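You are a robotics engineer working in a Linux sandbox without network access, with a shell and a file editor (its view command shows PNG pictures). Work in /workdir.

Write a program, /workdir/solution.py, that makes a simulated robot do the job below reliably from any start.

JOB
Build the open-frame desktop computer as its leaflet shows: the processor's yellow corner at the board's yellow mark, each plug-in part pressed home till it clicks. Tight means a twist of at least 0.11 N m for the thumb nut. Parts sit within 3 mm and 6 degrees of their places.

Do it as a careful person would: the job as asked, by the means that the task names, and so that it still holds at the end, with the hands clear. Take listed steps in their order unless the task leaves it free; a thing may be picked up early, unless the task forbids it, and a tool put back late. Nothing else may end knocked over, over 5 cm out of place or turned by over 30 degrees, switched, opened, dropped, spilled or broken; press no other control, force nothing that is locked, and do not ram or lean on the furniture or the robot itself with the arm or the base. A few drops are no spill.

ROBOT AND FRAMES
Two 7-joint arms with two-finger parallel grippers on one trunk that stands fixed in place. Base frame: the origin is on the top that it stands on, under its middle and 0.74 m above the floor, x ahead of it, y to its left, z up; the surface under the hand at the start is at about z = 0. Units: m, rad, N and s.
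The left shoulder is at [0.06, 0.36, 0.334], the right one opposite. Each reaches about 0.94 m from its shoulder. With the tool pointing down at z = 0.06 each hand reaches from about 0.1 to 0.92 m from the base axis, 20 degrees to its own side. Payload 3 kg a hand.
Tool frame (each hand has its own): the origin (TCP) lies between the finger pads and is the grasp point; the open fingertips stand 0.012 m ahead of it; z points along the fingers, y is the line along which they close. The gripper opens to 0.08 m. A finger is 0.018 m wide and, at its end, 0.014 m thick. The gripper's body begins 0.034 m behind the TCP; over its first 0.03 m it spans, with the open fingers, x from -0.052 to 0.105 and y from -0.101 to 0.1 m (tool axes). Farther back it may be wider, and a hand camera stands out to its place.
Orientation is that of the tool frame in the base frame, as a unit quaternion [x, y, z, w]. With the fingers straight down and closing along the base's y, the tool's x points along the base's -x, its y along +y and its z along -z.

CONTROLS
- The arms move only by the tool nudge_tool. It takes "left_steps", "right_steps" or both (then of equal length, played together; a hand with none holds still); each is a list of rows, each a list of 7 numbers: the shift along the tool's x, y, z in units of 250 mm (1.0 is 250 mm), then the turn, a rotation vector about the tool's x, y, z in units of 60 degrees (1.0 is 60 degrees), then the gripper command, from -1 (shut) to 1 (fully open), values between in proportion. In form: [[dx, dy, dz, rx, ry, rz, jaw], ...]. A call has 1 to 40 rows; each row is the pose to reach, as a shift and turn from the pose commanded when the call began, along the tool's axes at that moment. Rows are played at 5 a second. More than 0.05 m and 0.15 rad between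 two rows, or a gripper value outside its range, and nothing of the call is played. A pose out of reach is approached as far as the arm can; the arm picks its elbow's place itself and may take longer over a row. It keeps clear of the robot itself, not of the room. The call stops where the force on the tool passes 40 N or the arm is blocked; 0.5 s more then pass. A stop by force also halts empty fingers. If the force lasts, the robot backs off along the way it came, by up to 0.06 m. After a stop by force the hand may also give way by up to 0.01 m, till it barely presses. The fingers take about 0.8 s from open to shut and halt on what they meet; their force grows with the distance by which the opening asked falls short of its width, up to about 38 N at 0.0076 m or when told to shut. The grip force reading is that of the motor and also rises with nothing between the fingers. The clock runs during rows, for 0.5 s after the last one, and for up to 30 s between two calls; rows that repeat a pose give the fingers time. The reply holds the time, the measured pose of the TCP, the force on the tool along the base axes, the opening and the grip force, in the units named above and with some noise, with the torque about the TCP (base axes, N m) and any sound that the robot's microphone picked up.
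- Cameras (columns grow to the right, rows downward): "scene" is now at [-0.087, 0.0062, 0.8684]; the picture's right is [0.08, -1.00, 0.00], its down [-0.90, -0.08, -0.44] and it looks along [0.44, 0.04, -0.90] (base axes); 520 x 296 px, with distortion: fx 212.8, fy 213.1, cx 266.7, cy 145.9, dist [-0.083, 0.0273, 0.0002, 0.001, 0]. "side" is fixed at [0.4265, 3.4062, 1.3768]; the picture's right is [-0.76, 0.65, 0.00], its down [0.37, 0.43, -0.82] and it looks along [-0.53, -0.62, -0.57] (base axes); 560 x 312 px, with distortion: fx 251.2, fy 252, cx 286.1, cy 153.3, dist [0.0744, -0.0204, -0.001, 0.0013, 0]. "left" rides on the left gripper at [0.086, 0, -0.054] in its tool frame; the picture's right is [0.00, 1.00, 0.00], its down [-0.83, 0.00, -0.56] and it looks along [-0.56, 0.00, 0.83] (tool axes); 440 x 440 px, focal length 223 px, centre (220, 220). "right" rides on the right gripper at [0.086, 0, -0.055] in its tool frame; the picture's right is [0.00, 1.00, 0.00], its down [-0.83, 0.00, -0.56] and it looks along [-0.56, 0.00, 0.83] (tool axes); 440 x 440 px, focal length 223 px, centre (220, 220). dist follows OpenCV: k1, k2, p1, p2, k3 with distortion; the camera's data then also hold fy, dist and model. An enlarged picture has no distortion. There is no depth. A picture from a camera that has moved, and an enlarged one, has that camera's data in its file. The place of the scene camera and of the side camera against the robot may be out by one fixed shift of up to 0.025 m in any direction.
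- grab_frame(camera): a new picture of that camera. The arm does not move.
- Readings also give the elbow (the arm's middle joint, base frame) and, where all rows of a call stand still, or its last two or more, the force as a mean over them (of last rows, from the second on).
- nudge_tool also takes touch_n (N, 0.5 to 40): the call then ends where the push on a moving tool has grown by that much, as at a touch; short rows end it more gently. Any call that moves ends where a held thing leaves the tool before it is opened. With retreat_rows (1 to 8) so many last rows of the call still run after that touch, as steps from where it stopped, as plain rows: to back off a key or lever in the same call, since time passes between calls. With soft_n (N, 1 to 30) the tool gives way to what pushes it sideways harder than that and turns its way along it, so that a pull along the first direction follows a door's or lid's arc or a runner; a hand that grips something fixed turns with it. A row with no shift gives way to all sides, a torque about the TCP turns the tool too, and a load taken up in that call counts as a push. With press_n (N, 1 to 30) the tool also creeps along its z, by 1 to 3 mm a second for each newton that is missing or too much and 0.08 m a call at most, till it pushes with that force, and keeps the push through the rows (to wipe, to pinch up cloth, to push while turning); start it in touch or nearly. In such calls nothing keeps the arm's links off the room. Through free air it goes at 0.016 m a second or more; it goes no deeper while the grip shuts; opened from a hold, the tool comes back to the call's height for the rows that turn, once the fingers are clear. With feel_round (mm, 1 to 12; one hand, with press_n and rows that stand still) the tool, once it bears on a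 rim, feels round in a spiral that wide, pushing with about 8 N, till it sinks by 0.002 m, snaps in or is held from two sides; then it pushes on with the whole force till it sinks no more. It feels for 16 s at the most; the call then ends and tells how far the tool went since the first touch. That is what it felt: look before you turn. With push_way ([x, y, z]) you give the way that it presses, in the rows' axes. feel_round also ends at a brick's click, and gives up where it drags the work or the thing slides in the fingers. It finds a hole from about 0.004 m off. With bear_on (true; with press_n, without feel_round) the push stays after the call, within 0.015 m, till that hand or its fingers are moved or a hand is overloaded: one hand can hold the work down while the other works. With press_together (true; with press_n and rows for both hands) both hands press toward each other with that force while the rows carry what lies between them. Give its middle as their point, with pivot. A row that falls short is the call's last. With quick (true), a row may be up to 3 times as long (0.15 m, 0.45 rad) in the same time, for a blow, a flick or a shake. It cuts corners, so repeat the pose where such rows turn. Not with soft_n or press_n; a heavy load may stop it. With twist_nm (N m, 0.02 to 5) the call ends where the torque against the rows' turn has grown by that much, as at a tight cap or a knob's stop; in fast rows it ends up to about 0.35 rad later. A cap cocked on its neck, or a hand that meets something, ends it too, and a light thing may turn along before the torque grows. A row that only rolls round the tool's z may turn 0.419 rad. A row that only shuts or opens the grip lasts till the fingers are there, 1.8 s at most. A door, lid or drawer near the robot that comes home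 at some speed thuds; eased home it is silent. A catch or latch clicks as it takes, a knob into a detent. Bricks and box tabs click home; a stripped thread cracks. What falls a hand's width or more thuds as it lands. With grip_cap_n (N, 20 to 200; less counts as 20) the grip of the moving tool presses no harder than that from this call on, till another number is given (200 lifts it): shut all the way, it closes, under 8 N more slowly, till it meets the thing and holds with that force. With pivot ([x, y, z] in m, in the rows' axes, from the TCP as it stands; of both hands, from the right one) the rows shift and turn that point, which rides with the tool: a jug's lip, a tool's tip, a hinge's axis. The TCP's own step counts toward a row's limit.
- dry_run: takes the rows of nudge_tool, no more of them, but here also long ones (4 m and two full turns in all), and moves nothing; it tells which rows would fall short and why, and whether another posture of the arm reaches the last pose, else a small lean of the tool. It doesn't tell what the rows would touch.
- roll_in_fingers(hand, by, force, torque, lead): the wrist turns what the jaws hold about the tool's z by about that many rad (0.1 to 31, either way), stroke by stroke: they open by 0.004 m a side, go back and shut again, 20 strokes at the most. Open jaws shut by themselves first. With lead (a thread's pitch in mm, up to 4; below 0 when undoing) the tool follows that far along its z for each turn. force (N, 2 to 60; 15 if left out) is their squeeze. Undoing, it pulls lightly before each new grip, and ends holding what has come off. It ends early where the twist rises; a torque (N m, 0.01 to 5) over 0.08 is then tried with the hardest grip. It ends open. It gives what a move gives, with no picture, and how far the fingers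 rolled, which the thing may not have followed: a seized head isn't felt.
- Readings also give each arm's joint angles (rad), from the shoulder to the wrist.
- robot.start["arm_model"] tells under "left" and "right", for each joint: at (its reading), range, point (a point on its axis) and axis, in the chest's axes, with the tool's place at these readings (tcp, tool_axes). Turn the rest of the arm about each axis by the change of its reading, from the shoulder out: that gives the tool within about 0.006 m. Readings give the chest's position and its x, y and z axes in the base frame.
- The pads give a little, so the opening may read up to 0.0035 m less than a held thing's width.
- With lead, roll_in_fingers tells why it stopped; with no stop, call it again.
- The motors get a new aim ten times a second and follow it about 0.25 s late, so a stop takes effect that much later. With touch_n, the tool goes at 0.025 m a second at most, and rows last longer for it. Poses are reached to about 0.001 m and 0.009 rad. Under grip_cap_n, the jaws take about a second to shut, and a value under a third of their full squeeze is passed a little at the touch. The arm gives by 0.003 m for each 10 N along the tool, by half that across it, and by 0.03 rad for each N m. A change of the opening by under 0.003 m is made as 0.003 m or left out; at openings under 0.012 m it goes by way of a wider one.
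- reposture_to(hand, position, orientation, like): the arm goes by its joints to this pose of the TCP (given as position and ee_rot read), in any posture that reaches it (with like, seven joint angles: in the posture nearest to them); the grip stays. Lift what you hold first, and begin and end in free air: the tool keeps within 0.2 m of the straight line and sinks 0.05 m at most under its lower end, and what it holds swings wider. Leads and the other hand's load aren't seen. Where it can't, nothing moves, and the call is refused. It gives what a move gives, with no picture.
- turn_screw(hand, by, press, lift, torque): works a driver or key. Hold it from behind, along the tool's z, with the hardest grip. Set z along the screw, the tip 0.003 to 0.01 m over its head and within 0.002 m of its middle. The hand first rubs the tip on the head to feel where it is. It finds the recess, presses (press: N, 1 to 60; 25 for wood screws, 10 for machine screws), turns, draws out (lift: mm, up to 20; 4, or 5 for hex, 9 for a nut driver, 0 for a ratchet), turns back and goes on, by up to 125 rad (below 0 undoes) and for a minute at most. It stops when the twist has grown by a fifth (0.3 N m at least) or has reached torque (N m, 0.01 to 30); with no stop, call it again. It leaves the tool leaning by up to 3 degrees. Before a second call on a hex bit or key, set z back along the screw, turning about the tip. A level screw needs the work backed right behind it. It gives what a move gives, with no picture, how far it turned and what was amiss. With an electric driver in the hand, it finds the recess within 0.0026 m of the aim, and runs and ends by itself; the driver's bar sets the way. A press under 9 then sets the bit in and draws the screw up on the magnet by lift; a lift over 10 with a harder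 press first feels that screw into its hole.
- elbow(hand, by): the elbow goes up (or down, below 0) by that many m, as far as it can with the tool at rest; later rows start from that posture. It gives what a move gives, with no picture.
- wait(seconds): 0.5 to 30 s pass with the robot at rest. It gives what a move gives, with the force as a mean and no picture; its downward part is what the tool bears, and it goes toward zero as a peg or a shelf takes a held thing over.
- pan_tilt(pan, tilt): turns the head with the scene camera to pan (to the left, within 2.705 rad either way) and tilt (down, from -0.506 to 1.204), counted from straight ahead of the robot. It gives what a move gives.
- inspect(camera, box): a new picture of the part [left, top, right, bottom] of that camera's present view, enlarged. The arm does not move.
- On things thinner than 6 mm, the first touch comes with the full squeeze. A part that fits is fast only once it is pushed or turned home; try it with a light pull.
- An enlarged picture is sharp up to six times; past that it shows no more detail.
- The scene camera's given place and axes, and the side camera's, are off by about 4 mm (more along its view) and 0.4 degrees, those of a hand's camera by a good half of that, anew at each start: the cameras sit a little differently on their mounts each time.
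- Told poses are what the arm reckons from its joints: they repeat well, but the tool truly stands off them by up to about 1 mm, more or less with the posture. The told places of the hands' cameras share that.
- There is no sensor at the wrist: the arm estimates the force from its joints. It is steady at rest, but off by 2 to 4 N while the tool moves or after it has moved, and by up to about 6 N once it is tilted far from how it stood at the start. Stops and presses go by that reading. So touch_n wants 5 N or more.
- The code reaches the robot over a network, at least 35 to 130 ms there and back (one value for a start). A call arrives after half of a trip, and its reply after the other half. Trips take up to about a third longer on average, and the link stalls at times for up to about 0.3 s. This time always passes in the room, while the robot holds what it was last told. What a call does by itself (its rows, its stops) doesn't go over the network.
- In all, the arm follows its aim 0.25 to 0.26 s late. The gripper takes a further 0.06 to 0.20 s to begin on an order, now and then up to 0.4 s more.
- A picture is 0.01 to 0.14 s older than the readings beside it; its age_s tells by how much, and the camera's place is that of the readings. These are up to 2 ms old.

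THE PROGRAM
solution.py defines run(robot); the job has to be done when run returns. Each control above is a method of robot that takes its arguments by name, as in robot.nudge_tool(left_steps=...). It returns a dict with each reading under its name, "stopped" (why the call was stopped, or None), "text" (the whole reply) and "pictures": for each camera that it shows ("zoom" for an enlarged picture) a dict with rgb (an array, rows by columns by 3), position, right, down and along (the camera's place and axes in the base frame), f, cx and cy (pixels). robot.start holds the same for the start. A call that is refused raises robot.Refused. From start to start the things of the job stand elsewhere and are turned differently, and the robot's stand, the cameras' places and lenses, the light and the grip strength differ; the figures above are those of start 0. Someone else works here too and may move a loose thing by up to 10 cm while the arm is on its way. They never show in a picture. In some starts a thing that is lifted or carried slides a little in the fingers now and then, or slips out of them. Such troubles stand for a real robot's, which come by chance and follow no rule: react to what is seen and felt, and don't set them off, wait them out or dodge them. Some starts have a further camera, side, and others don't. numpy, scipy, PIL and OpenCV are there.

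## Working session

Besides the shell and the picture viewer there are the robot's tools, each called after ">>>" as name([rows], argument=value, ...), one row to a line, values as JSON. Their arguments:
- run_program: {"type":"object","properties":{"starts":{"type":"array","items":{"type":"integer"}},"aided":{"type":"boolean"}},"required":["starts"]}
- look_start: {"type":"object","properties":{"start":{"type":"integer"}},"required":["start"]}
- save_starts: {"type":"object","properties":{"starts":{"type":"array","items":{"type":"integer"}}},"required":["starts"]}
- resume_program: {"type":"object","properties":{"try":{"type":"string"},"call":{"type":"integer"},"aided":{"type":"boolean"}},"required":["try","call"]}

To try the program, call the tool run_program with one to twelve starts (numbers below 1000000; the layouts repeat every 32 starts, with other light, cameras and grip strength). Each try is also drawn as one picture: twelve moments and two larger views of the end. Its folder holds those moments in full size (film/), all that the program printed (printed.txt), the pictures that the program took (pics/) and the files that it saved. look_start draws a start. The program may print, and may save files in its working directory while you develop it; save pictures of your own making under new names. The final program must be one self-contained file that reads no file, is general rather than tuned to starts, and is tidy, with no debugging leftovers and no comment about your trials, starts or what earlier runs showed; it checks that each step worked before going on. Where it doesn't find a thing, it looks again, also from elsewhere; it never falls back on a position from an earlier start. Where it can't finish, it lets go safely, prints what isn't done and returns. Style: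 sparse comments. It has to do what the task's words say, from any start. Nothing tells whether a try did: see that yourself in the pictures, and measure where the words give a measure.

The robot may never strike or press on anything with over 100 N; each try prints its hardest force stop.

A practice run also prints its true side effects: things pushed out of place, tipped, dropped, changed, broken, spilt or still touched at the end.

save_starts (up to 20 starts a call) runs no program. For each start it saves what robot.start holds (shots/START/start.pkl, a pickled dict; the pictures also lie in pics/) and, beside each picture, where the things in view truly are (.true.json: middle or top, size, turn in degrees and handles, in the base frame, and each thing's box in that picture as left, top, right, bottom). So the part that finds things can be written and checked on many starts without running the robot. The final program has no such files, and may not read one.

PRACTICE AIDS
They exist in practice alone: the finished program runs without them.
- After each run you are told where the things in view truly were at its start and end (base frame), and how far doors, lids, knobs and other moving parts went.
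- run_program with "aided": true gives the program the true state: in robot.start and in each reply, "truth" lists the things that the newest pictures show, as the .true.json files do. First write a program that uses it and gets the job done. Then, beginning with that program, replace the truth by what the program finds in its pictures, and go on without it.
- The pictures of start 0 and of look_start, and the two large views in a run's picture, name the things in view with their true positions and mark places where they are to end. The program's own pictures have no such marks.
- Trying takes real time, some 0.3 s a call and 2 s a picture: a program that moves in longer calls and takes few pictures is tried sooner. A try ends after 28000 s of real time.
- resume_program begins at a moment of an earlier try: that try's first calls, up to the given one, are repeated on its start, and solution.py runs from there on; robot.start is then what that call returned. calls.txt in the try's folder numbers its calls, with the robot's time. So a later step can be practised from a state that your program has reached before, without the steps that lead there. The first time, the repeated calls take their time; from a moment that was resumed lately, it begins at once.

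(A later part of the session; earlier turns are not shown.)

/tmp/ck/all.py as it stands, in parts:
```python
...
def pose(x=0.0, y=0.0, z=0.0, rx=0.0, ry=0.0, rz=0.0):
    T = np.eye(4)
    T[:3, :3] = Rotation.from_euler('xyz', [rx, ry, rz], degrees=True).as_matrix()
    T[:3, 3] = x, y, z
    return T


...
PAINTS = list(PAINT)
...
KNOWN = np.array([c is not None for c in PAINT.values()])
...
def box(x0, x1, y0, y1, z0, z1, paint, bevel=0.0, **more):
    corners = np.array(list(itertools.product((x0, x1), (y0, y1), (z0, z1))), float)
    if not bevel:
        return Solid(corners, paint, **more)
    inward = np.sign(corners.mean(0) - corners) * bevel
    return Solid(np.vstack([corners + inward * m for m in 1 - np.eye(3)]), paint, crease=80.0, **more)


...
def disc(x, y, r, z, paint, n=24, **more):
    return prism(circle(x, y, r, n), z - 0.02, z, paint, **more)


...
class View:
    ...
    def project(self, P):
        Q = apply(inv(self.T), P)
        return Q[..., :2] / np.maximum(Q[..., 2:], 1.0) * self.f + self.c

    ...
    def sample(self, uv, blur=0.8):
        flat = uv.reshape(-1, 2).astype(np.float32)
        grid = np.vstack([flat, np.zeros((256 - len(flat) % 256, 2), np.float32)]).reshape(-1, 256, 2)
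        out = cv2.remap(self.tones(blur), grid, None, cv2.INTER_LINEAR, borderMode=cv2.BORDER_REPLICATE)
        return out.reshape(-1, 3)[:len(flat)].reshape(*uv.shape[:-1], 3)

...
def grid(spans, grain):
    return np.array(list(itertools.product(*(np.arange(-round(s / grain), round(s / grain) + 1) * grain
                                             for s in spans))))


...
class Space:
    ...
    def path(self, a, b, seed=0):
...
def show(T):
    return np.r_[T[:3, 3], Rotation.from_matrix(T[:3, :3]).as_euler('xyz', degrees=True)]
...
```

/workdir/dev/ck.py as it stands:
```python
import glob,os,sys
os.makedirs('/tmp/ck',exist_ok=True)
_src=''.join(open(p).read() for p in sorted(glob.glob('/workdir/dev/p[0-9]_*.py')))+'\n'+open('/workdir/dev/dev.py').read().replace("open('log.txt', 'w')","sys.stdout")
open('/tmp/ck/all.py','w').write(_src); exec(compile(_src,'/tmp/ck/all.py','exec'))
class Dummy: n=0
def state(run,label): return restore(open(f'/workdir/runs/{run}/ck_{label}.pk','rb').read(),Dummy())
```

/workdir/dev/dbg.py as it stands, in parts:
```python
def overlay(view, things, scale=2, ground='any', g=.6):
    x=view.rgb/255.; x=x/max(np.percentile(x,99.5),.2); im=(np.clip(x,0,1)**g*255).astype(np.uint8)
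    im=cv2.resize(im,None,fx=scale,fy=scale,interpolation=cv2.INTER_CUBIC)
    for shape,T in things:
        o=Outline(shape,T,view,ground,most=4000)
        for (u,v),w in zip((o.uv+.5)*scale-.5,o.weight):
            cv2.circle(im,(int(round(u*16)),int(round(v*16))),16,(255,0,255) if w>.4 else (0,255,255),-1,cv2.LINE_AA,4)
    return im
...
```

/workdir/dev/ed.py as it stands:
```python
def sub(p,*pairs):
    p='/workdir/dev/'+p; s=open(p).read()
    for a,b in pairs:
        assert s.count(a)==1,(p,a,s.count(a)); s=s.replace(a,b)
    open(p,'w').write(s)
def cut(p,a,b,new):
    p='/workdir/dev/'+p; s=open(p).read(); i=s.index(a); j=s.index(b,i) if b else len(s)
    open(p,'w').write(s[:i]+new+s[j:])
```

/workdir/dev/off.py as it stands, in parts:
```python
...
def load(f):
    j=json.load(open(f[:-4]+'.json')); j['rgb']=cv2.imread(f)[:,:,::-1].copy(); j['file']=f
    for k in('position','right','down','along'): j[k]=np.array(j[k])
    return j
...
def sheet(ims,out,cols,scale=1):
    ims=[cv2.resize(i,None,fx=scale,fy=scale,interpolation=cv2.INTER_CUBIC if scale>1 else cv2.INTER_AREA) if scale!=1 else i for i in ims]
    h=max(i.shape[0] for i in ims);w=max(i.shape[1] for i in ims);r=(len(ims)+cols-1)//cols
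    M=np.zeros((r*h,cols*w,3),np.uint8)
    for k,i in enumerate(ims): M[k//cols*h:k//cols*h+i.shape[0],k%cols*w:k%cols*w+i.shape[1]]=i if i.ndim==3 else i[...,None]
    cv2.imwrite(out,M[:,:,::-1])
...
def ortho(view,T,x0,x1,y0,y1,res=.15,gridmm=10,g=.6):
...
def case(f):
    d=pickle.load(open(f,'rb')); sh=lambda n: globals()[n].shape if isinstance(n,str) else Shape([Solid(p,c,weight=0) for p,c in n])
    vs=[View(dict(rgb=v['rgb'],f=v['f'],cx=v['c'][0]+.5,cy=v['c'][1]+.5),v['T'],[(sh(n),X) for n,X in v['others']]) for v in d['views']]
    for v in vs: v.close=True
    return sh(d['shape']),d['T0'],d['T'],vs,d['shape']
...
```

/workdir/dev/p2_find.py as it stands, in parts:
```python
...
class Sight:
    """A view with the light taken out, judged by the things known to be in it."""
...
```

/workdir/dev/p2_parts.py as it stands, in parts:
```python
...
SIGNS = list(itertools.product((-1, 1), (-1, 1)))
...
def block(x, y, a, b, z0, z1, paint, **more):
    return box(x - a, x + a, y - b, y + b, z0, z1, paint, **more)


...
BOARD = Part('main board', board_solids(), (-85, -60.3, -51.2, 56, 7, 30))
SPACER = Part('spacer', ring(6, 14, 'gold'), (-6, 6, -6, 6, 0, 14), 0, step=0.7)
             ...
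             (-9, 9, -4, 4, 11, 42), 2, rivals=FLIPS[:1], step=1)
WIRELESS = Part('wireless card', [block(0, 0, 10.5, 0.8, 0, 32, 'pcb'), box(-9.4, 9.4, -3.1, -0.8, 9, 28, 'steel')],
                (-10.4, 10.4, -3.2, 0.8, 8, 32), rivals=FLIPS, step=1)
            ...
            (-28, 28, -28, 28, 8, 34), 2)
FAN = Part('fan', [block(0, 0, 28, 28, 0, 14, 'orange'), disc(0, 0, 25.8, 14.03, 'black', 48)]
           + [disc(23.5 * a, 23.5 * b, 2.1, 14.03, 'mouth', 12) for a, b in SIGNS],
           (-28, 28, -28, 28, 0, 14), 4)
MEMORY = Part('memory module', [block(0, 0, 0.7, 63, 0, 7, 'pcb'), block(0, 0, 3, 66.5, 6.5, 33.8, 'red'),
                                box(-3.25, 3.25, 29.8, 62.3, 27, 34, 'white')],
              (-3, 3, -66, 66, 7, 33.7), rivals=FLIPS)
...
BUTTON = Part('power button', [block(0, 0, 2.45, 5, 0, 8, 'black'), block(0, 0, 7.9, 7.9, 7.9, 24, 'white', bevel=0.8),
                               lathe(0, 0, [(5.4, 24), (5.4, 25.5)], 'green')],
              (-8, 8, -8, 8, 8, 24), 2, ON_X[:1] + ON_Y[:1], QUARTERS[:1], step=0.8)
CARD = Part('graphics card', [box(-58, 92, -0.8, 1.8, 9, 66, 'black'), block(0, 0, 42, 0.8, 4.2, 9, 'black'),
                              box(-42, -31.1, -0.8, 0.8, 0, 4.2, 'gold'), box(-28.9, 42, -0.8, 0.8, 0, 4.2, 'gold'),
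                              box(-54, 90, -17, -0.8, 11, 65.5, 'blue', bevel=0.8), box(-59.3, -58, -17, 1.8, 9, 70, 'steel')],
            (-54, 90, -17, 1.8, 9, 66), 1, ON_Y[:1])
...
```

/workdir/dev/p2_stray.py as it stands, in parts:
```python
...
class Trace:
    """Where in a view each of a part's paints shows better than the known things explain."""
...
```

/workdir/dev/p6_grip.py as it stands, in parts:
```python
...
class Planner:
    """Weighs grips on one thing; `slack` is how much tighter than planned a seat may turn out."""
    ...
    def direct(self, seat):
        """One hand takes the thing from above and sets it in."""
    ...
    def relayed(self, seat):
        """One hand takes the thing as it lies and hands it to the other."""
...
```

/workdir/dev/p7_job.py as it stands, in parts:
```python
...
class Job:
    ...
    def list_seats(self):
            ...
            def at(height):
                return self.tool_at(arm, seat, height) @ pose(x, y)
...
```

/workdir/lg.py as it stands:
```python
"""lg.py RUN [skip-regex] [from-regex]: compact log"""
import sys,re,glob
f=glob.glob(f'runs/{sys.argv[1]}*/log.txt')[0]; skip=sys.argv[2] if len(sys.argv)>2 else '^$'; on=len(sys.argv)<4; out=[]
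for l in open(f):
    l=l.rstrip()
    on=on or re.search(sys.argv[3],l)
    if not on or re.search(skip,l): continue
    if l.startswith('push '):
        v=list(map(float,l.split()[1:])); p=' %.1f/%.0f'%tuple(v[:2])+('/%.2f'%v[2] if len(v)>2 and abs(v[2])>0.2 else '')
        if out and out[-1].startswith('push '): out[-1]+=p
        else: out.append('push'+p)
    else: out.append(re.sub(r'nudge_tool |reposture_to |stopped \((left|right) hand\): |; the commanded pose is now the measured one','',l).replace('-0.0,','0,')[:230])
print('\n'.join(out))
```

```bash
cd /workdir && cat > sk.py <<'EOF'
"""sk.py RUN file... : views and trace maps of seek/pin dumps -> v/a.png"""
import sys; sys.path.insert(0,'dev')
from off import *
def log(*a): print(*a)
ims=[]
for pat in sys.argv[2:]:
    for f in sorted(glob.glob(f'runs/{sys.argv[1]}*/{pat}*.pk')):
        sh,T0,T,vs,n=case(f); part=globals()[n]
        for v in vs[:3]: ims.append(overlay(v,[(sh,T)] if 'pin' in f else [],1.0,g=.8).copy())
        for v in vs[:3]:
            t=Trace(v,part); ps=[p for p in np.unique(sh.paint) if KNOWN[p]][:3]
            m=np.zeros((*t.far.shape,3)); 
            for k,p in enumerate(ps): m[...,k]=t.maps[p].clip(0,1)
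            ims.append(cv2.resize((m*255).astype(np.uint8),(440,440)))
        print(f,[PAINTS[p] for p in ps])
sheet(ims,'v/a.png',6,.6)
EOF
python3 sk.py 034_start32 1063_pin 1072_seek 1101_seek 2488_pin 2497_seek
```

```text
runs/034_start32/1063_pin.pk ['pcb', 'steel']
runs/034_start32/1072_seek.pk ['pcb', 'steel']
runs/034_start32/1101_seek.pk ['pcb', 'steel']
runs/034_start32/2488_pin.pk ['gold', 'black', 'steel']
runs/034_start32/2497_seek.pk ['gold', 'black', 'steel']
```

View /workdir/v/a.png

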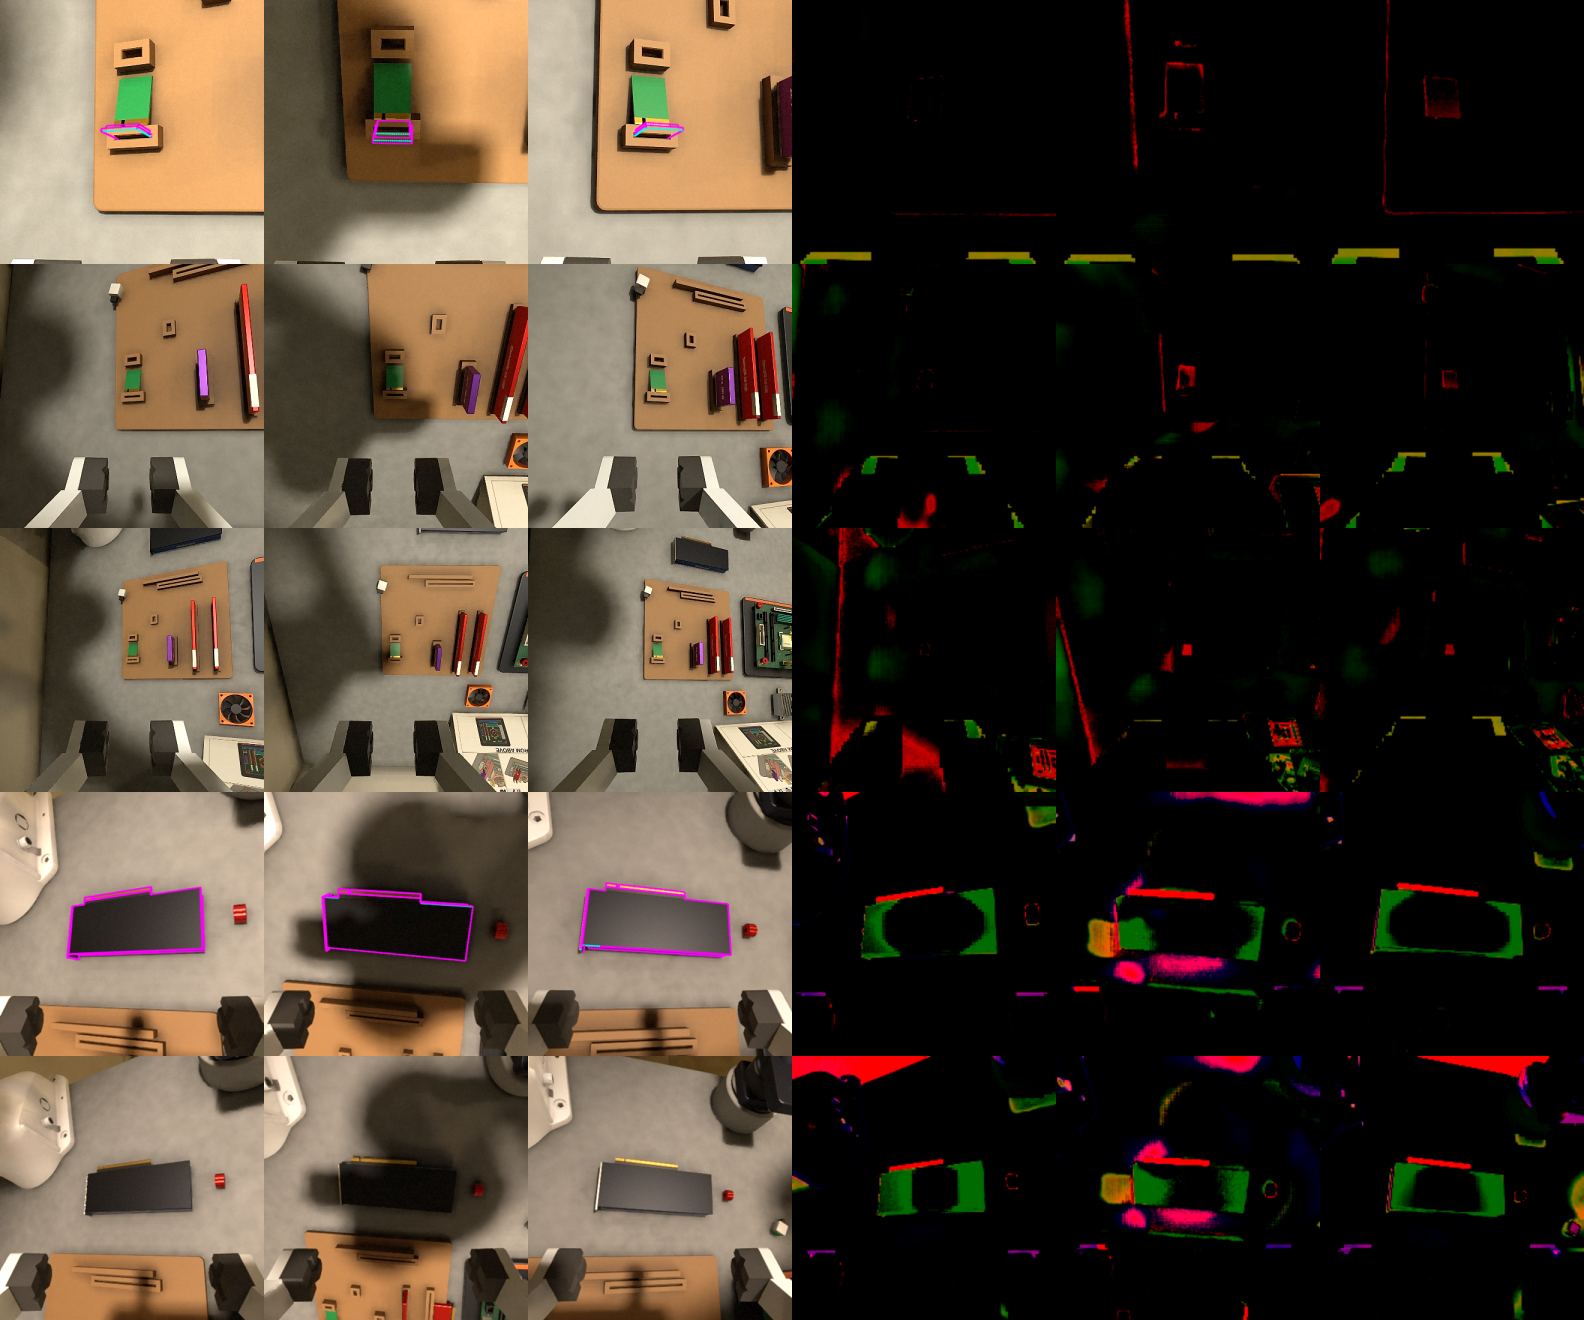

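```bash
cd /workdir && python3 sk.py 034_start32 1376_seek 1386_pin 1441_pin 1550_pin; python3 lg.py 034_start32 '^(push|regard|base|stud|room|width|rise|lowered)' 'DROP heat' | head -32 | cut -c1-200
```

```text
runs/034_start32/1376_seek.pk ['steel', 'fins']
runs/034_start32/1386_pin.pk ['steel', 'fins']
runs/034_start32/1441_pin.pk ['steel', 'fins']
runs/034_start32/1550_pin.pk ['black', 'orange']
DROP heat sink 540.0,85.0,32.1,0,0.0,89.1
LOST heat sink 540.1,85.1,31.9,0,0.0,89.1
leads heat sink 16.2,542.9,86.9,23.6 3.2,572.3,-69.8,34.9 0.0,408.7,270.3,40.0
    option 1.08 0.22 0.69 0 558.9,84.9,7.9,-9.3,-37.9,0.1
    option 1.01 0.34 0.78 0 555.7,78.0,2.3,-12.7,17.9,89.4
    option 0.87 0.35 0.71 0 554.6,75.8,16.9,-23.9,44.5,75.2
    option 0.98 0.27 0.68 0 549.5,81.7,28.7,46.5,-5.8,-111.4
FOUND heat sink 0.78 555.7,78.0,2.3,-12.7,17.9,89.4 551.4,84.1,20.8
SEEK heat sink real 14 551.4,84.1,20.8 21.82 TRUE heat sink 541.0,85.0,20.0 0 -90.0
plan heat sink 3.42 left grip 0.0,-3.8,32.0,180.0,0.0,90.0 depth 14 open 72.0 552.5,87.9,32.8,-161.7,12.1,-176.6 None
locate heat sink 0.29 0.24 549.1,73.3,-0.3,-14.3,20.0,86.0 moved -6.7,-3.8,-3.0,-2.2,-1.4,-2.9
LOST heat sink 555.7,78.0,2.3,-12.7,17.9,89.4
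leads heat sink 15.2,553.9,89.8,35.1
    option 1.13 0.28 0.79 0 537.7,87.0,1.7,0.5,-9.4,135.4
    option 1.04 0.28 0.8 0.06 545.4,82.4,-0.1,0.0,0,134.9
    option 1.25 0.19 0.75 0 556.0,87.6,15.7,5.3,-45.7,-3.4
    option 0.87 0.2 0.57 0 564.2,84.3,12.3,1.1,50.3,-179.3
    option 0.95 0.33 0.73 0 561.0,89.6,22.6,46.0,16.8,-86.1
FOUND heat sink 0.8 545.4,82.4,-0.1,0.0,0,134.9 545.4,82.4,19.9
SEEK heat sink real 14 545.4,82.4,19.9 0.0 TRUE ['open computer frame', 'main board', 'brass spacer', 'brass spacer', 'processor', 'thumb nut', 'thumb nut', 'thumb nut', 'memory module', 'memory modul
plan heat sink 4.9 left grip -3.1,0.0,27.6,180.0,15.0,180.0 depth 18 open 72.0 543.2,84.6,27.5,-180.0,15.0,134.9 None
locate heat sink 0.28 0.28 551.4,74.9,-1.6,-0.1,0.1,-46.0 moved 6.1,-7.5,-1.5,0,0.1,-0.9
LOST heat sink 545.4,82.4,-0.1,0,0.0,-45.1
leads heat sink 16.1,550.9,84.2,26.4 4.5,572.7,-9.2,32.4 0.0,408.7,270.3,40.0
    option 1.03 0.2 0.65 0 548.7,97.5,1.7,2.4,4.8,-1.7
    option 0.75 0.18 0.55 0.06 551.4,97.1,-0.6,0,0.0,0.2
    option 1.01 0.22 0.66 0 559.3,87.3,14.2,0.4,45.0,-173.4
    option 0.85 0.22 0.58 0 561.1,86.1,17.4,-13.5,-46.5,9.3
    option 1.05 0.35 0.79 0 559.0,85.5,24.8,-46.5,1.9,93.6
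FOUND heat sink 0.79 559.0,85.5,24.8,-46.5,1.9,93.6 544.5,85.0,38.6
SEEK heat sink real 13 544.5,85.0,38.6 46.49 TRUE ['open computer frame', 'main board', 'brass spacer', 'brass spacer', 'processor', 'thumb nut', 'thumb nut', 'thumb nut', 'memory module', 'memory mod
plan heat sink 1.6 left grip -1.0,-21.4,41.4,-178.1,-46.5,84.8 depth 20.0 open 76.36 543.8,85.0,68.9,180.0,0.0,180.0 None
```

View /workdir/v/a.png

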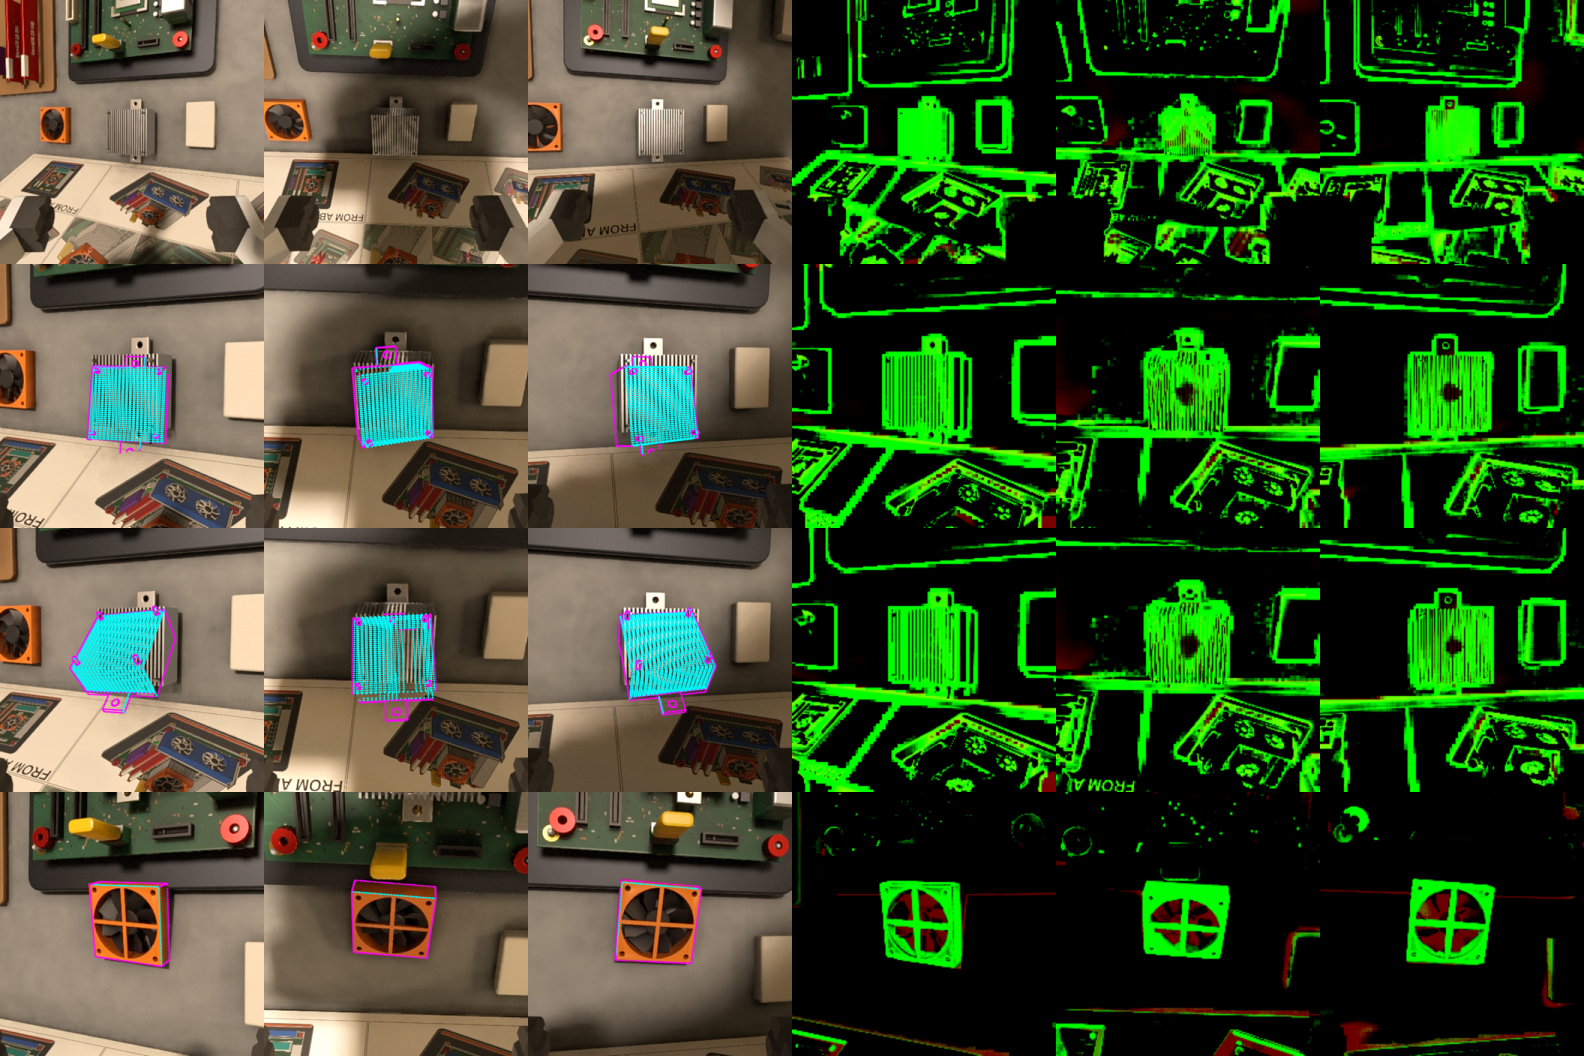

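```bash
cd /workdir && cat > /tmp/t.py <<'EOF'
import sys; sys.path.insert(0,'/workdir/dev')
from off import *
def tone(f,P):
    sh,T0,T,vs,n=case(f)
    for v in vs:
        s=Sight(v); uv=v.project(np.array(P,float)+grid((4,4,0),1)); print(f[-14:], np.median(s.at(uv)[0],0), np.median(v.sample(uv),0))
tone('runs/034_start32/1063_pin.pk',(411,-265,13))
f=sorted(glob.glob('runs/034_start33/*_pin.pk')); 
for g in f:
    d=pickle.load(open(g,'rb')); print(os.path.basename(g),d['shape'],end='; ')
ims=[]
sh,T0,T,vs,n=case('runs/034_start32/1063_pin.pk'); ims.append(ortho(vs[0],pose(414,-265,13),-25,25,-25,25,.12))
for r in ('034_start32','034_start33'):
  for g in sorted(glob.glob(f'runs/{r}/*_loc.pk')):
    if pickle.load(open(g,'rb'))['shape']=='WIRELESS':
        sh,T0,T,vs,n=case(g)
        ims.append(overlay(vs[-1],[],1.0))
sh,T0,T,vs,n=case('runs/034_start32/1550_pin.pk'); ims.append(ortho(vs[2],T@pose(rx=180),-32,32,-32,32,.15))
sheet(ims[:3]+ims[-2:],'v/a.png',5,.8)
EOF
python3 /tmp/t.py; python3 lg.py 034_start32 '^(push|base|stud|room|width|rise|lowered|    option)' 'DROP thumb nut 437' | head -24 | cut -c1-200
```

```text
32/1063_pin.pk [ 4.523 -1.079  0.203  1.057] [ 4.149 -1.056  0.233]
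32/1063_pin.pk [ 4.716 -0.844  0.392  1.226] [ 3.276 -0.815  0.373]
32/1063_pin.pk [ 4.596 -0.753  0.315  1.014] [ 4.35  -0.763  0.273]
1066_pin.pk WIRELESS; 1078_pin.pk WIRELESS; 1121_pin.pk WIRELESS; 1130_pin.pk WIRELESS; 1141_pin.pk WIRELESS; 1208_pin.pk WIRELESS; 1218_pin.pk WIRELESS; 1228_pin.pk WIRELESS; 1266_pin.pk SINK; 1343_pin.pk FAN; 1428_pin.pk MEMORY; 1473_pin.pk MEMORY; 1586_pin.pk MEMORY; 1756_pin.pk POWER; 226_pin.pk SPACER; 298_pin.pk SPACER; 426_pin.pk NUT; 528_pin.pk NUT; 643_pin.pk NUT; 722_pin.pk DRIVE; 815_pin.pk PROCESSOR; 882_pin.pk STICK; 962_pin.pk WIRELESS; 988_pin.pk WIRELESS; 998_pin.pk WIRELESS; DROP thumb nut 437.6,2.4,51.8,0.1,-0.1,118.9
LOST thumb nut 437.6,2.4,51.8,0.1,-0.1,118.9
FOUND thumb nut 1.03 438.2,3.3,32.1,3.3,1.8,119.2 438.3,3.5,37.1
SEEK thumb nut real 10 438.3,3.5,37.1 3.72 TRUE thumb nut 438.0,3.0,38.0 154 -82.0
plan thumb nut 3.62 left grip 0.0,0.0,12.3,180.0,0.0,180.0 depth 9.7 open 32.0 438.6,3.9,44.4,-177.5,2.8,99.2 None
locate thumb nut 0.56 0.71 439.9,1.1,27.9,0.2,-7.1,-81.0 moved 1.5,-1.8,-4.2,-3.8,-3.3,0.1
locate thumb nut 0.41 0.37 439.4,1.8,31.5,1.1,-10.6,-81.1 moved -0.6,1.0,3.5,-3.3,-1.4,-0.0
regard thumb nut 0.26 -0.4,0.3,-0.2,-0.0 0.29 -0.1,0.0,-0.8,-0.0
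regard thumb nut 0.26 -0.4,0.3,-0.2,-0.0 0.41 -8.2,-0.1,5.3,-15.7 SLID
regard thumb nut 0.44 0.0,0.0,0.0,-0.0 0.43 0.1,0.0,-0.1,-0.0
regard thumb nut 0.4 0.1,0,0.0,-0.0 0.4 0.2,0,-0.1,-0.0
== checkpoint 11 call 761 t 971.0 real 509
plan drive 6.94 right grip 12.4,0.0,19.3,180.0,0.0,180.0 depth 5.5 open 36.0 518.8,-200.3,19.3,180.0,0.0,105.9 None
locate drive 0.82 0.18 515.6,-188.0,1.1,0,0.2,-74.1 moved 0.2,0.3,1.1,0.1,0.1,0.0
locate drive 0.75 0.21 515.9,-188.6,0.5,0,1.1,-74.2 moved 0.3,-0.7,-0.6,0.9,0.3,-0.1
DROP drive 515.7,-187.8,40.6,-0.1,1.1,-74.2
LOST drive 515.8,-187.8,40.4,-0.2,1.2,-74.2
leads drive 19.1,517.9,-188.2,8.2 3.2,733.2,-141.5,26.0
FOUND drive 1.53 515.8,-188.0,-1.7,0,0.0,106.0 515.8,-188.0,4.7
SEEK drive real 13 515.8,-188.0,4.7 0.0 TRUE drive module 516.0,-188.0,7.0 0 -74.0
plan drive 6.93 right grip 12.4,0.0,19.3,180.0,0.0,180.0 depth 5.5 open 36.0 519.2,-199.9,17.6,180.0,0.0,106.0 None
locate drive 0.78 0.15 515.2,-186.9,0.9,0.0,0.1,-74.0 moved -0.6,1.1,2.6,0.1,0.0,0.0
locate drive 0.68 0.2 515.3,-187.0,0.6,0,0.2,-74.0 moved 0.1,-0.1,-0.4,0.1,0.0,0.0
regard drive 0.76 -1.0,-0.1,0.1,0.3 0.77 -0.9,-0.1,0.2,0.7
```

View /workdir/v/a.png

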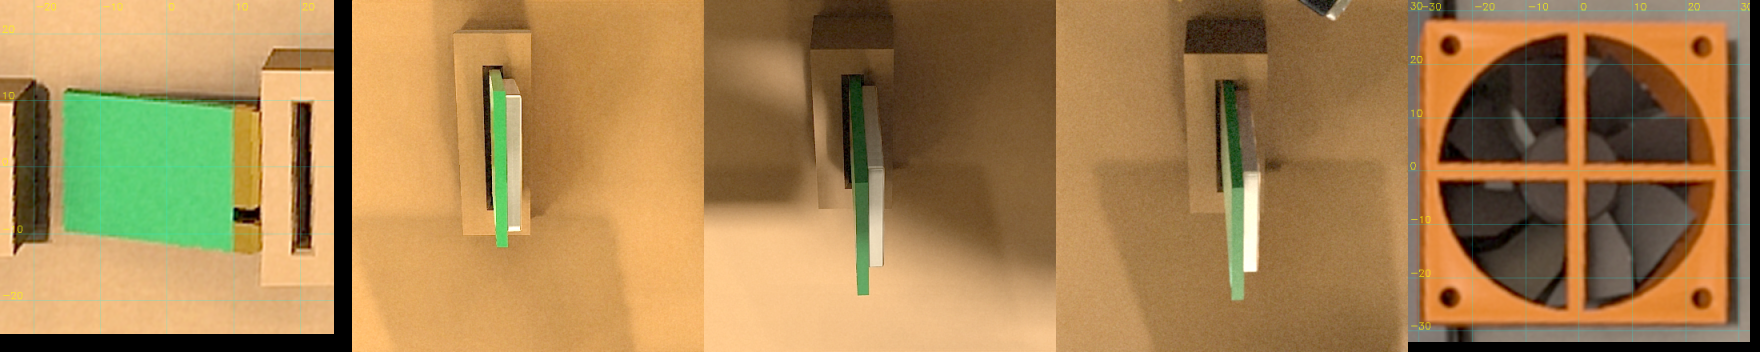

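```bash
cd /workdir && cat > /tmp/e.py <<'EOF'
import sys; sys.path.insert(0,'/workdir/dev')
from ed import *
sub('p2_parts.py',
 ("[block(0, 0, 10.5, 0.8, 0, 32, 'pcb'), box(-9.4, 9.4, -3.1, -0.8, 9, 28, 'steel')],",
  "[block(0, 0, 10.5, 0.8, 0, 4, 'gold'), block(0, 0, 10.5, 0.8, 4, 32, 'green'),\n                                  box(-9.4, 9.4, -3.1, -0.8, 9, 28, 'steel')],"),
 ("""disc(0, 0, 25.8, 14.03, 'black', 48)]
           + [disc(23.5 * a, 23.5 * b, 2.1, 14.03, 'mouth', 12) for a, b in SIGNS],""",
  """disc(0, 0, 25.8, 14.03, 'black', 48),
                   disc(0, 0, 25.8, -0.01, 'black', 48), block(0, 0, 26, 1.5, -0.1, 0, 'orange'), block(0, 0, 1.5, 26, -0.1, 0, 'orange')]
           + [disc(23.5 * a, 23.5 * b, 2.1, z, 'mouth', 12) for a, b in SIGNS for z in (14.03, -0.01)],"""))
EOF
python3 /tmp/e.py; cat > /tmp/t.py <<'EOF'
import sys; sys.path.insert(0,'/workdir/dev')
from ck import *
def test(run,label,part,k=0):
    job=state(run,label); b=job.bench
    job2=state(run,'survey'); job2.list_seats()
    seat=[s for s in job2.seats if s.part is part][k]; seat.base=b.board if part not in (SPACER,BOARD) else b.frame
    for th in [t for t in b.things if t.part is part and not t.fitted]:
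        p=Planner(b,th); print(part.name,show(th.T),th.middle,len(th.refused))
        for f in (lambda:p.direct(seat),lambda:p.relayed(seat),p.rough):
            t=time.time(); r=f(); print('  ',r.cost,r.arm and (r.arm.side,show(r.grip.T),r.grip.width,r.opening),'%.1fs'%(time.time()-t))
if __name__=='__main__':
    test('034_start32',4,MEMORY); test('034_start32',2,BUTTON); test('034_start33',0,CARD)
EOF
cp /tmp/t.py t30.py; OMP_NUM_THREADS=1 python3 t30.py;  python3 lg.py 034_start32 '^(push|base|stud|width|rise|lowered|    option|  File|    )' 'DROP memory' | head -34 | cut -c1-200;  python3 lg.py 034_start33 '^(push|base|stud|width|rise|lowered|    option|  File|    )' 'checkpoint 1 ' | head -24 | cut -c1-200
```

```text
memory module [ 395.21 -129.65    9.19    0.01    0.02  -90.01] [ 395.2  -129.66   26.19] 0
   3.810026740262058 ('right', array([  0. , -34.2,  31.7, 180. ,   0. , -90. ]), np.float64(6.0), np.float64(22.0)) 3.3s
   8.744434924161022 ('right', array([  0. ,  57. ,  23.7, 180. ,   0. ,  90. ]), np.float64(6.0), np.float64(22.0)) 12.1s
   1.6251489543614046 ('right', array([   0.01,    0.  ,   32.01, -179.98,   -0.01,  -89.99]), np.float64(6.508290186203695), np.float64(22.508290186203695)) 0.9s
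memory module [ 422.83  -85.67   12.47   98.64   89.69 -170.87] [422.68 -68.67  12.46] 0
   inf None 0.0s
   14.307332980895282 ('right', array([ -7.69, -63.  ,  17.  ,  90.  ,   0.  , 120.  ]), np.float64(34.0), np.float64(50.0)) 15.1s
   inf None 0.6s
power button [288.58   0.7   37.16  46.27  89.73  79.2 ] [299.28   7.63  37.21] 4
   inf None 0.0s
   8.192467443502316 ('left', array([  6.,   0.,   4.,   0., -90.,   0.]), np.float64(16.0), np.float64(32.0)) 31.2s
   7.364281268778033 ('left', array([ -11.88,  -24.55,    3.98,  -15.34,  -32.25, -171.91]), np.float64(18.70060668140495), 80) 4.1s
graphics card [ 457.3  -515.96   27.06   98.4     0.58  -33.19] [ 452.53 -552.89   14.27] 1
   inf None 0.0s
   inf None 5.3s
   inf None 0.0s
DROP memory module 425.8,-56.9,73.9,1.6,2.0,-89.9
LOST memory module 425.6,-56.9,73.7,1.6,2.0,-89.8
leads memory module 12.6,416.6,-72.4,7.8 11.6,427.5,-65.5,5.9 0.0,620.2,-178.3,114.6
FOUND memory module 1.26 423.6,-50.5,10.5,89.6,90.0,0.0 423.8,-67.5,10.5
SEEK memory module real 15 423.8,-67.5,10.5 90.0 TRUE memory module 424.0,-67.0,11.0 90 -93.0
plan memory module 12.95 right grip -10.5,57.0,17.0,-90.0,0.0,-90.0 depth 4.5 open 50.0 480.8,-67.1,21.0,180.0,0.0,-179.6 0.0,-34.2,31.7,180.0,0.0,-90.0
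  rivals [(np.float64(0.71), np.float64(0.55)), (np.float64(0.53), np.float64(0.32)), (np.float64(0.5), np.float64(0.44)), (np.float64(0.64), np.float64(0.61))]
locate memory module 0.53 0.32 422.6,-85.4,11.3,94.1,89.8,-175.5 moved -1.3,-0.8,0.8,0.4,0.0,179.9
plan memory module 14.74 right grip -7.9,-63.0,17.0,90.0,0.0,120.0 depth 5.5 open 50.0 485.5,-68.0,18.9,-180.0,-30.2,-179.7 0.0,-34.2,31.7,180.0,0.0,-90.0
  rivals [(np.float64(0.68), np.float64(1.13)), (np.float64(0.57), np.float64(0.87)), (np.float64(0.56), np.float64(1.35)), (np.float64(0.66), np.float64(1.13))]
locate memory module 0.57 0.87 424.4,-55.4,11.3,-104.1,89.3,166.2 moved 2.0,-4.0,-0.1,-1.5,0.2,-180.0
plan memory module 12.96 right grip -10.5,57.0,17.0,-90.0,0.0,-90.0 depth 4.5 open 50.0 481.6,-72.1,21.0,179.8,-0.7,-179.7 0.0,-34.2,31.7,180.0,0.0,-90.0
  rivals [(np.float64(0.69), np.float64(0.4)), (np.float64(0.54), np.float64(0.33)), (np.float64(0.45), np.float64(0.33)), (np.float64(0.65), np.float64(0.36))]
locate memory module 0.65 0.36 423.5,-51.1,12.0,97.0,-89.3,-6.5 moved -0.8,4.3,0.7,-1.2,180.0,0.4
plan memory module 14.38 right grip 7.7,-63.0,17.0,-90.0,0.0,60.0 depth 5.7 open 50.0 486.8,-67.6,18.9,179.9,-30.7,-179.5 0.0,-34.2,31.7,180.0,0.0,-90.0
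  rivals [(np.float64(0.64), np.float64(1.2)), (np.float64(0.42), np.float64(1.24)), (np.float64(0.45), np.float64(1.26)), (np.float64(0.77), np.float64(0.57))]
locate memory module 0.77 0.57 424.1,-51.2,10.1,-119.5,89.6,150.9 moved 0.6,-0.1,-1.9,-1.3,179.7,0.5
plan memory module 13.95 right grip -11.7,57.0,17.0,-90.0,0.0,-90.0 depth 3.3 open 50.0 481.3,-67.9,21.4,179.8,-0.4,-179.6 0.0,-34.2,31.7,180.0,0.0,-90.0
  rivals [(np.float64(0.72), np.float64(0.52)), (np.float64(0.58), np.float64(0.33)), (np.float64(0.52), np.float64(0.52)), (np.float64(0.7), np.float64(0.66))]
locate memory module 0.58 0.33 423.3,-85.7,11.7,84.9,89.6,175.4 moved -1.1,-0.4,1.7,-1.3,0.4,-179.9
plan memory module 14.45 right grip -7.7,-63.0,17.0,90.0,0.0,120.0 depth 5.7 open 50.0 486.2,-68.1,18.9,180.0,-30.4,-179.4 0.0,-34.2,31.7,180.0,0.0,-90.0
  rivals [(np.float64(0.62), np.float64(1.13)), (np.float64(0.57), np.float64(0.88)), (np.float64(0.56), np.float64(1.4)), (np.float64(0.61), np.float64(1.14))]
locate memory module 0.57 0.88 424.2,-55.5,11.1,-87.7,89.6,-177.3 moved 1.3,-3.8,-0.6,1.3,0,179.9
plan memory module 12.69 right grip -10.5,57.0,17.0,-90.0,0.0,-90.0 depth 4.5 open 50.0 481.4,-72.0,21.2,-180.0,-0.4,-179.5 0.0,-34.2,31.7,180.0,0.0,-90.0
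  rivals [(np.float64(0.68), np.float64(0.37)), (np.float64(0.55), np.float64(0.33)), (np.float64(0.36), np.float64(0.55)), (np.float64(0.7), np.float64(0.37))]
locate memory module 0.7 0.37 422.3,-51.4,13.6,85.6,-89.8,4.7 moved -1.9,4.0,2.5,-1.2,179.8,-0.1
plan memory module 14.07 right grip 7.7,-63.0,17.0,-90.0,0.0,60.0 depth 5.7 open 50.0 485.5,-68.1,21.1,-180.0,-30.2,-179.7 0.0,-34.2,31.7,180.0,0.0,-90.0
  rivals [(np.float64(0.66), np.float64(1.21)), (np.float64(0.43), np.float64(1.25)), (np.float64(0.46), np.float64(1.27)), (np.float64(0.77), np.float64(0.58))]
locate memory module 0.77 0.58 424.0,-51.3,10.7,-72.6,89.7,-162.0 moved 1.7,0.1,-2.9,1.4,-179.9,0.2
plan memory module 12.9 right grip -10.5,57.0,17.0,-90.0,0.0,-90.0 depth 4.5 open 50.0 481.2,-67.7,20.9,-179.9,-0.3,-179.4 0.0,-34.2,31.7,180.0,0.0,-90.0
  rivals [(np.float64(0.69), np.float64(0.56)), (np.float64(0.55), np.float64(0.35)), (np.float64(0.52), np.float64(0.52)), (np.float64(0.72), np.float64(0.6))]
locate memory module 0.55 0.35 422.8,-85.7,12.5,98.6,89.7,-170.9 moved -1.5,-0.3,1.7,1.0,0.2,179.9
STOPPED memory module no grip on the memory module Traceback (most recent call last):
<run_path>.Trouble: no grip on the memory module
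== checkpoint 1 call 1799 t 2298.4 real 1398
plan graphics card 9.79 right grip 65.3,-0.6,37.5,-90.0,0.0,-165.0 depth 14 open 73.0 489.2,-584.3,16.4,-180.0,15.0,146.4 -7.2,-7.6,56.0,180.0,0.0,180.0
  tipped 0.68 457.5,-516.2,25.7,98.3,0.3,-33.4 plain 0.52
locate graphics card 0.68 0.2 457.5,-516.2,25.7,98.3,0.3,-33.4 moved 2.9,2.0,3.7,7.0,-4.3,0.2
locate graphics card 0.64 0.28 457.3,-516.0,27.1,98.4,0.6,-33.2 moved -0.2,0.3,1.2,0.3,0.2,0.2
room 0.04
#1809 {'touch_n': 7} z 21.8 F 0.4,1.3,-0.4 Mz 0.0 w 73.2 stopped in row 8 (right hand): TOUCH (on line)
MISSED 0.7,-0.2,-1.7,-0.2,-0.1,0.2
STOPPED graphics card no grip on the graphics card Traceback (most recent call last):
<run_path>.Trouble: no grip on the graphics card

== checkpoint 0 call 1812 t 2327.2 real 1418
END 1812 2327.2
```

```bash
cd /workdir && python3 lg.py 034_start32 '^(push|base|stud|width|rise|lowered|    option|  File|    |  rivals)' 'DROP power button' | head -40 | cut -c1-160; ls runs/034_start32 | grep -E "^(16[5-9]|18[3-9]|19)" | tr '\n' ' '; ls runs/034_start33 | grep -E "^(18)" | tr '\n' ' '
```

```text
DROP power button 314.4,4.1,54.1,-0.1,0.2,88.3
LOST power button 320.0,-5.8,54.3,-0.1,0.2,88.3
FOUND power button 0.76 302.9,35.8,40.2,-87.2,48.8,-89.5 315.6,35.5,40.6
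SEEK power button real 11 315.6,35.5,40.6 88.16 TRUE power button module 316.0,35.0,41.0 90 -92.0
plan power button 7.81 left grip -18.6,3.7,-1.7,-70.2,33.6,-13.4 depth 20.0 open 80 301.2,50.9,51.7,-180.0,30.0,-130.0 None
locate power button 0.65 0.39 302.5,34.2,41.8,-88.5,46.2,-91.0 moved -0.4,-1.8,1.4,-2.5,0.9,-0.5
locate power button 0.48 0.37 302.6,34.3,41.5,-91.9,47.3,-91.7 moved 0.1,0.5,-0.9,1.1,2.3,1.8
room 0.72
#1848 {} z 54.9 F 3.6,0.7,1.5 Mz -0.09 w 10.8 stopped in row 1 (left hand): the force on the tool passed its limit at 40 N (the readings are from after the stop
MISSED 1.3,6.1,-2.3,-0.6,-0.3,0.6
plan power button 7.87 left grip -17.7,4.1,-2.2,66.2,-32.8,170.3 depth 20.0 open 80 300.7,49.3,51.8,180.0,-30.0,50.0 None
locate power button 0.26 0.35 293.8,36.3,36.7,-92.6,45.7,-92.8 moved -8.8,1.9,-4.9,-1.6,0.6,-0.6
LOST power button 302.6,34.3,41.5,-91.9,47.3,-91.7
leads power button 2.8,285.0,27.1,38.4 0.7,341.7,200.6,10.5 0.4,348.3,144.3,63.9 0.0,385.4,243.5,12.8 0.0,325.4,261.5,12.8 0,460.4,-117.0,22.8
leads power button 2.3,284.2,28.1,38.7 0.0,275.4,429.5,12.8 0.0,133.4,-398.5,12.8 -0.2,410.1,-259.3,19.0
leads power button 2.3,283.3,28.7,39.1 0.4,411.9,-266.3,20.8 0.0,701.4,-314.5,12.8
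FOUND power button 0.64 272.7,23.1,36.7,-19.3,90.0,0.0 284.7,27.4,36.7
SEEK power button real 49 284.7,27.4,36.7 90.0 TRUE power button module 285.0,27.0,37.0 90 -93.0
plan power button 4.48 left grip -5.9,-24.0,25.1,-90.0,69.3,-90.0 depth 20.0 open 80 304.3,8.8,42.6,-180.0,0.0,-140.0 None
locate power button 0.78 0.34 272.8,22.4,37.7,127.4,89.8,146.5 moved 0.2,-0.8,0.9,0.1,0.1,-0.2
locate power button 0.68 0.35 272.8,22.6,36.9,115.7,89.7,134.7 moved 0.0,0.2,-0.7,0.1,0.1,-0.1
room 1.82
MISSED 1.4,1.1,0.0,0.1,0.3,1.5
plan power button 4.43 right grip -6.1,-23.8,25.2,-89.6,69.0,-89.9 depth 20.0 open 80 304.4,8.2,42.8,-180.0,0.0,-140.0 None
locate power button 0.42 0.25 279.8,10.6,35.5,90.2,-0.3,120.5 moved 5.9,-9.6,-1.4,81.8,37.7,8.8
plan power button 8.69 left grip 0.0,-6.0,4.0,-90.0,-90.0,0.0 depth 14 open 32.0 283.3,12.7,41.5,-179.7,0.2,30.5 0.0,0.0,28.0,180.0,0.0,90.0
locate power button 0.77 0.33 280.6,10.4,38.2,138.7,89.5,175.2 moved 0.1,0.8,2.6,75.0,49.7,4.2
plan power button 9.12 left grip 6.0,0.0,4.0,0.0,-90.0,0.0 depth 14 open 32.0 283.9,12.7,44.1,-179.7,0.4,36.4 0.0,0.0,28.0,180.0,0.0,180.0
locate power button 0.77 0.34 280.8,10.3,38.0,-144.4,-89.5,0.7 moved 0.2,-0.1,-0.2,0,0.0,-0.1
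locate power button 0.7 0.33 280.8,10.3,37.7,-90.7,0.1,-54.0 moved 0,-0.1,-0.3,72.3,53.1,-1.1
room -62.9
plan power button 3.77 right grip 27.5,-6.0,17.9,-79.8,85.9,10.1 depth 20.0 open 80 311.4,-1.4,43.5,-180.0,0.0,-140.0 None
locate power button 0.84 0.25 280.2,9.3,36.5,162.9,89.5,-160.9 moved -0.6,-1.0,-1.2,72.9,52.9,-0.8
plan power button 3.95 right grip -6.1,-27.5,17.8,-82.9,86.1,-83.1 depth 20.0 open 80 310.9,-2.4,42.3,-180.0,0.0,-140.0 None
locate power button 0.86 0.26 279.9,9.2,36.5,153.3,89.7,-170.6 moved -0.3,-0.1,0.1,0.1,-0.1,-0.0
locate power button 0.79 0.26 279.9,8.9,37.5,121.4,89.8,157.5 moved 0,-0.3,1.1,0.2,-0.1,0.0
room 2.78
MISSED 0.3,1.0,-1.1,0.1,0.1,3.2
plan power button 3.73 left grip -6.0,-27.5,17.8,-88.1,86.1,-88.3 depth 20.0 open 80 310.6,-2.8,43.4,-180.0,0.0,-140.0 None
locate power button 0.84 0.35 288.7,0.7,38.3,108.5,89.8,141.6 moved 9.1,-8.7,0.8,0.0,-0.1,-3.0
1656_pin.pk 1659_truth.json 1663_loc.pk 1668_loc.pk 1673_loc.pk 1678_loc.pk 167_held.pk 1683_loc.pk 1688_loc.pk 1693_loc.pk 1698_loc.pk 1833_pin.pk 1836_truth.json 1841_loc.pk 1845_loc.pk 1856_loc.pk 1866_seek.pk 1875_pin.pk 1885_seek.pk 1940_seek.pk 1943_truth.json 1949_loc.pk 194_loc.pk 1953_loc.pk 1966_loc.pk 1973_loc.pk 1977_loc.pk 1981_loc.pk 1989_loc.pk 198_loc.pk 1993_loc.pk 1997_loc.pk 1803_loc.pk 1807_loc.pk Exception ignored on flushing sys.stdout:
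BrokenPipeError: [Errno 32] Broken pipe
```

```bash
cd /workdir && cat > /tmp/t.py <<'EOF'
import sys; sys.path.insert(0,'/workdir/dev')
from off import *
ims=[]
for r,f,ov in (('32','1656_pin',0),('32','1663_loc',1),('32','1668_loc',1),('32','1833_pin',1),('32','1875_pin',0),('33','1807_loc',1)):
    sh,T0,T,vs,n=case(f'runs/034_start{r}/{f}.pk')
    for v in vs[:2]: ims.append(overlay(v,[(sh,T)] if ov else [],1.0,g=.8))
sheet(ims,'v/a.png',5,.75)
EOF
python3 /tmp/t.py
```

```text
(no output)
```

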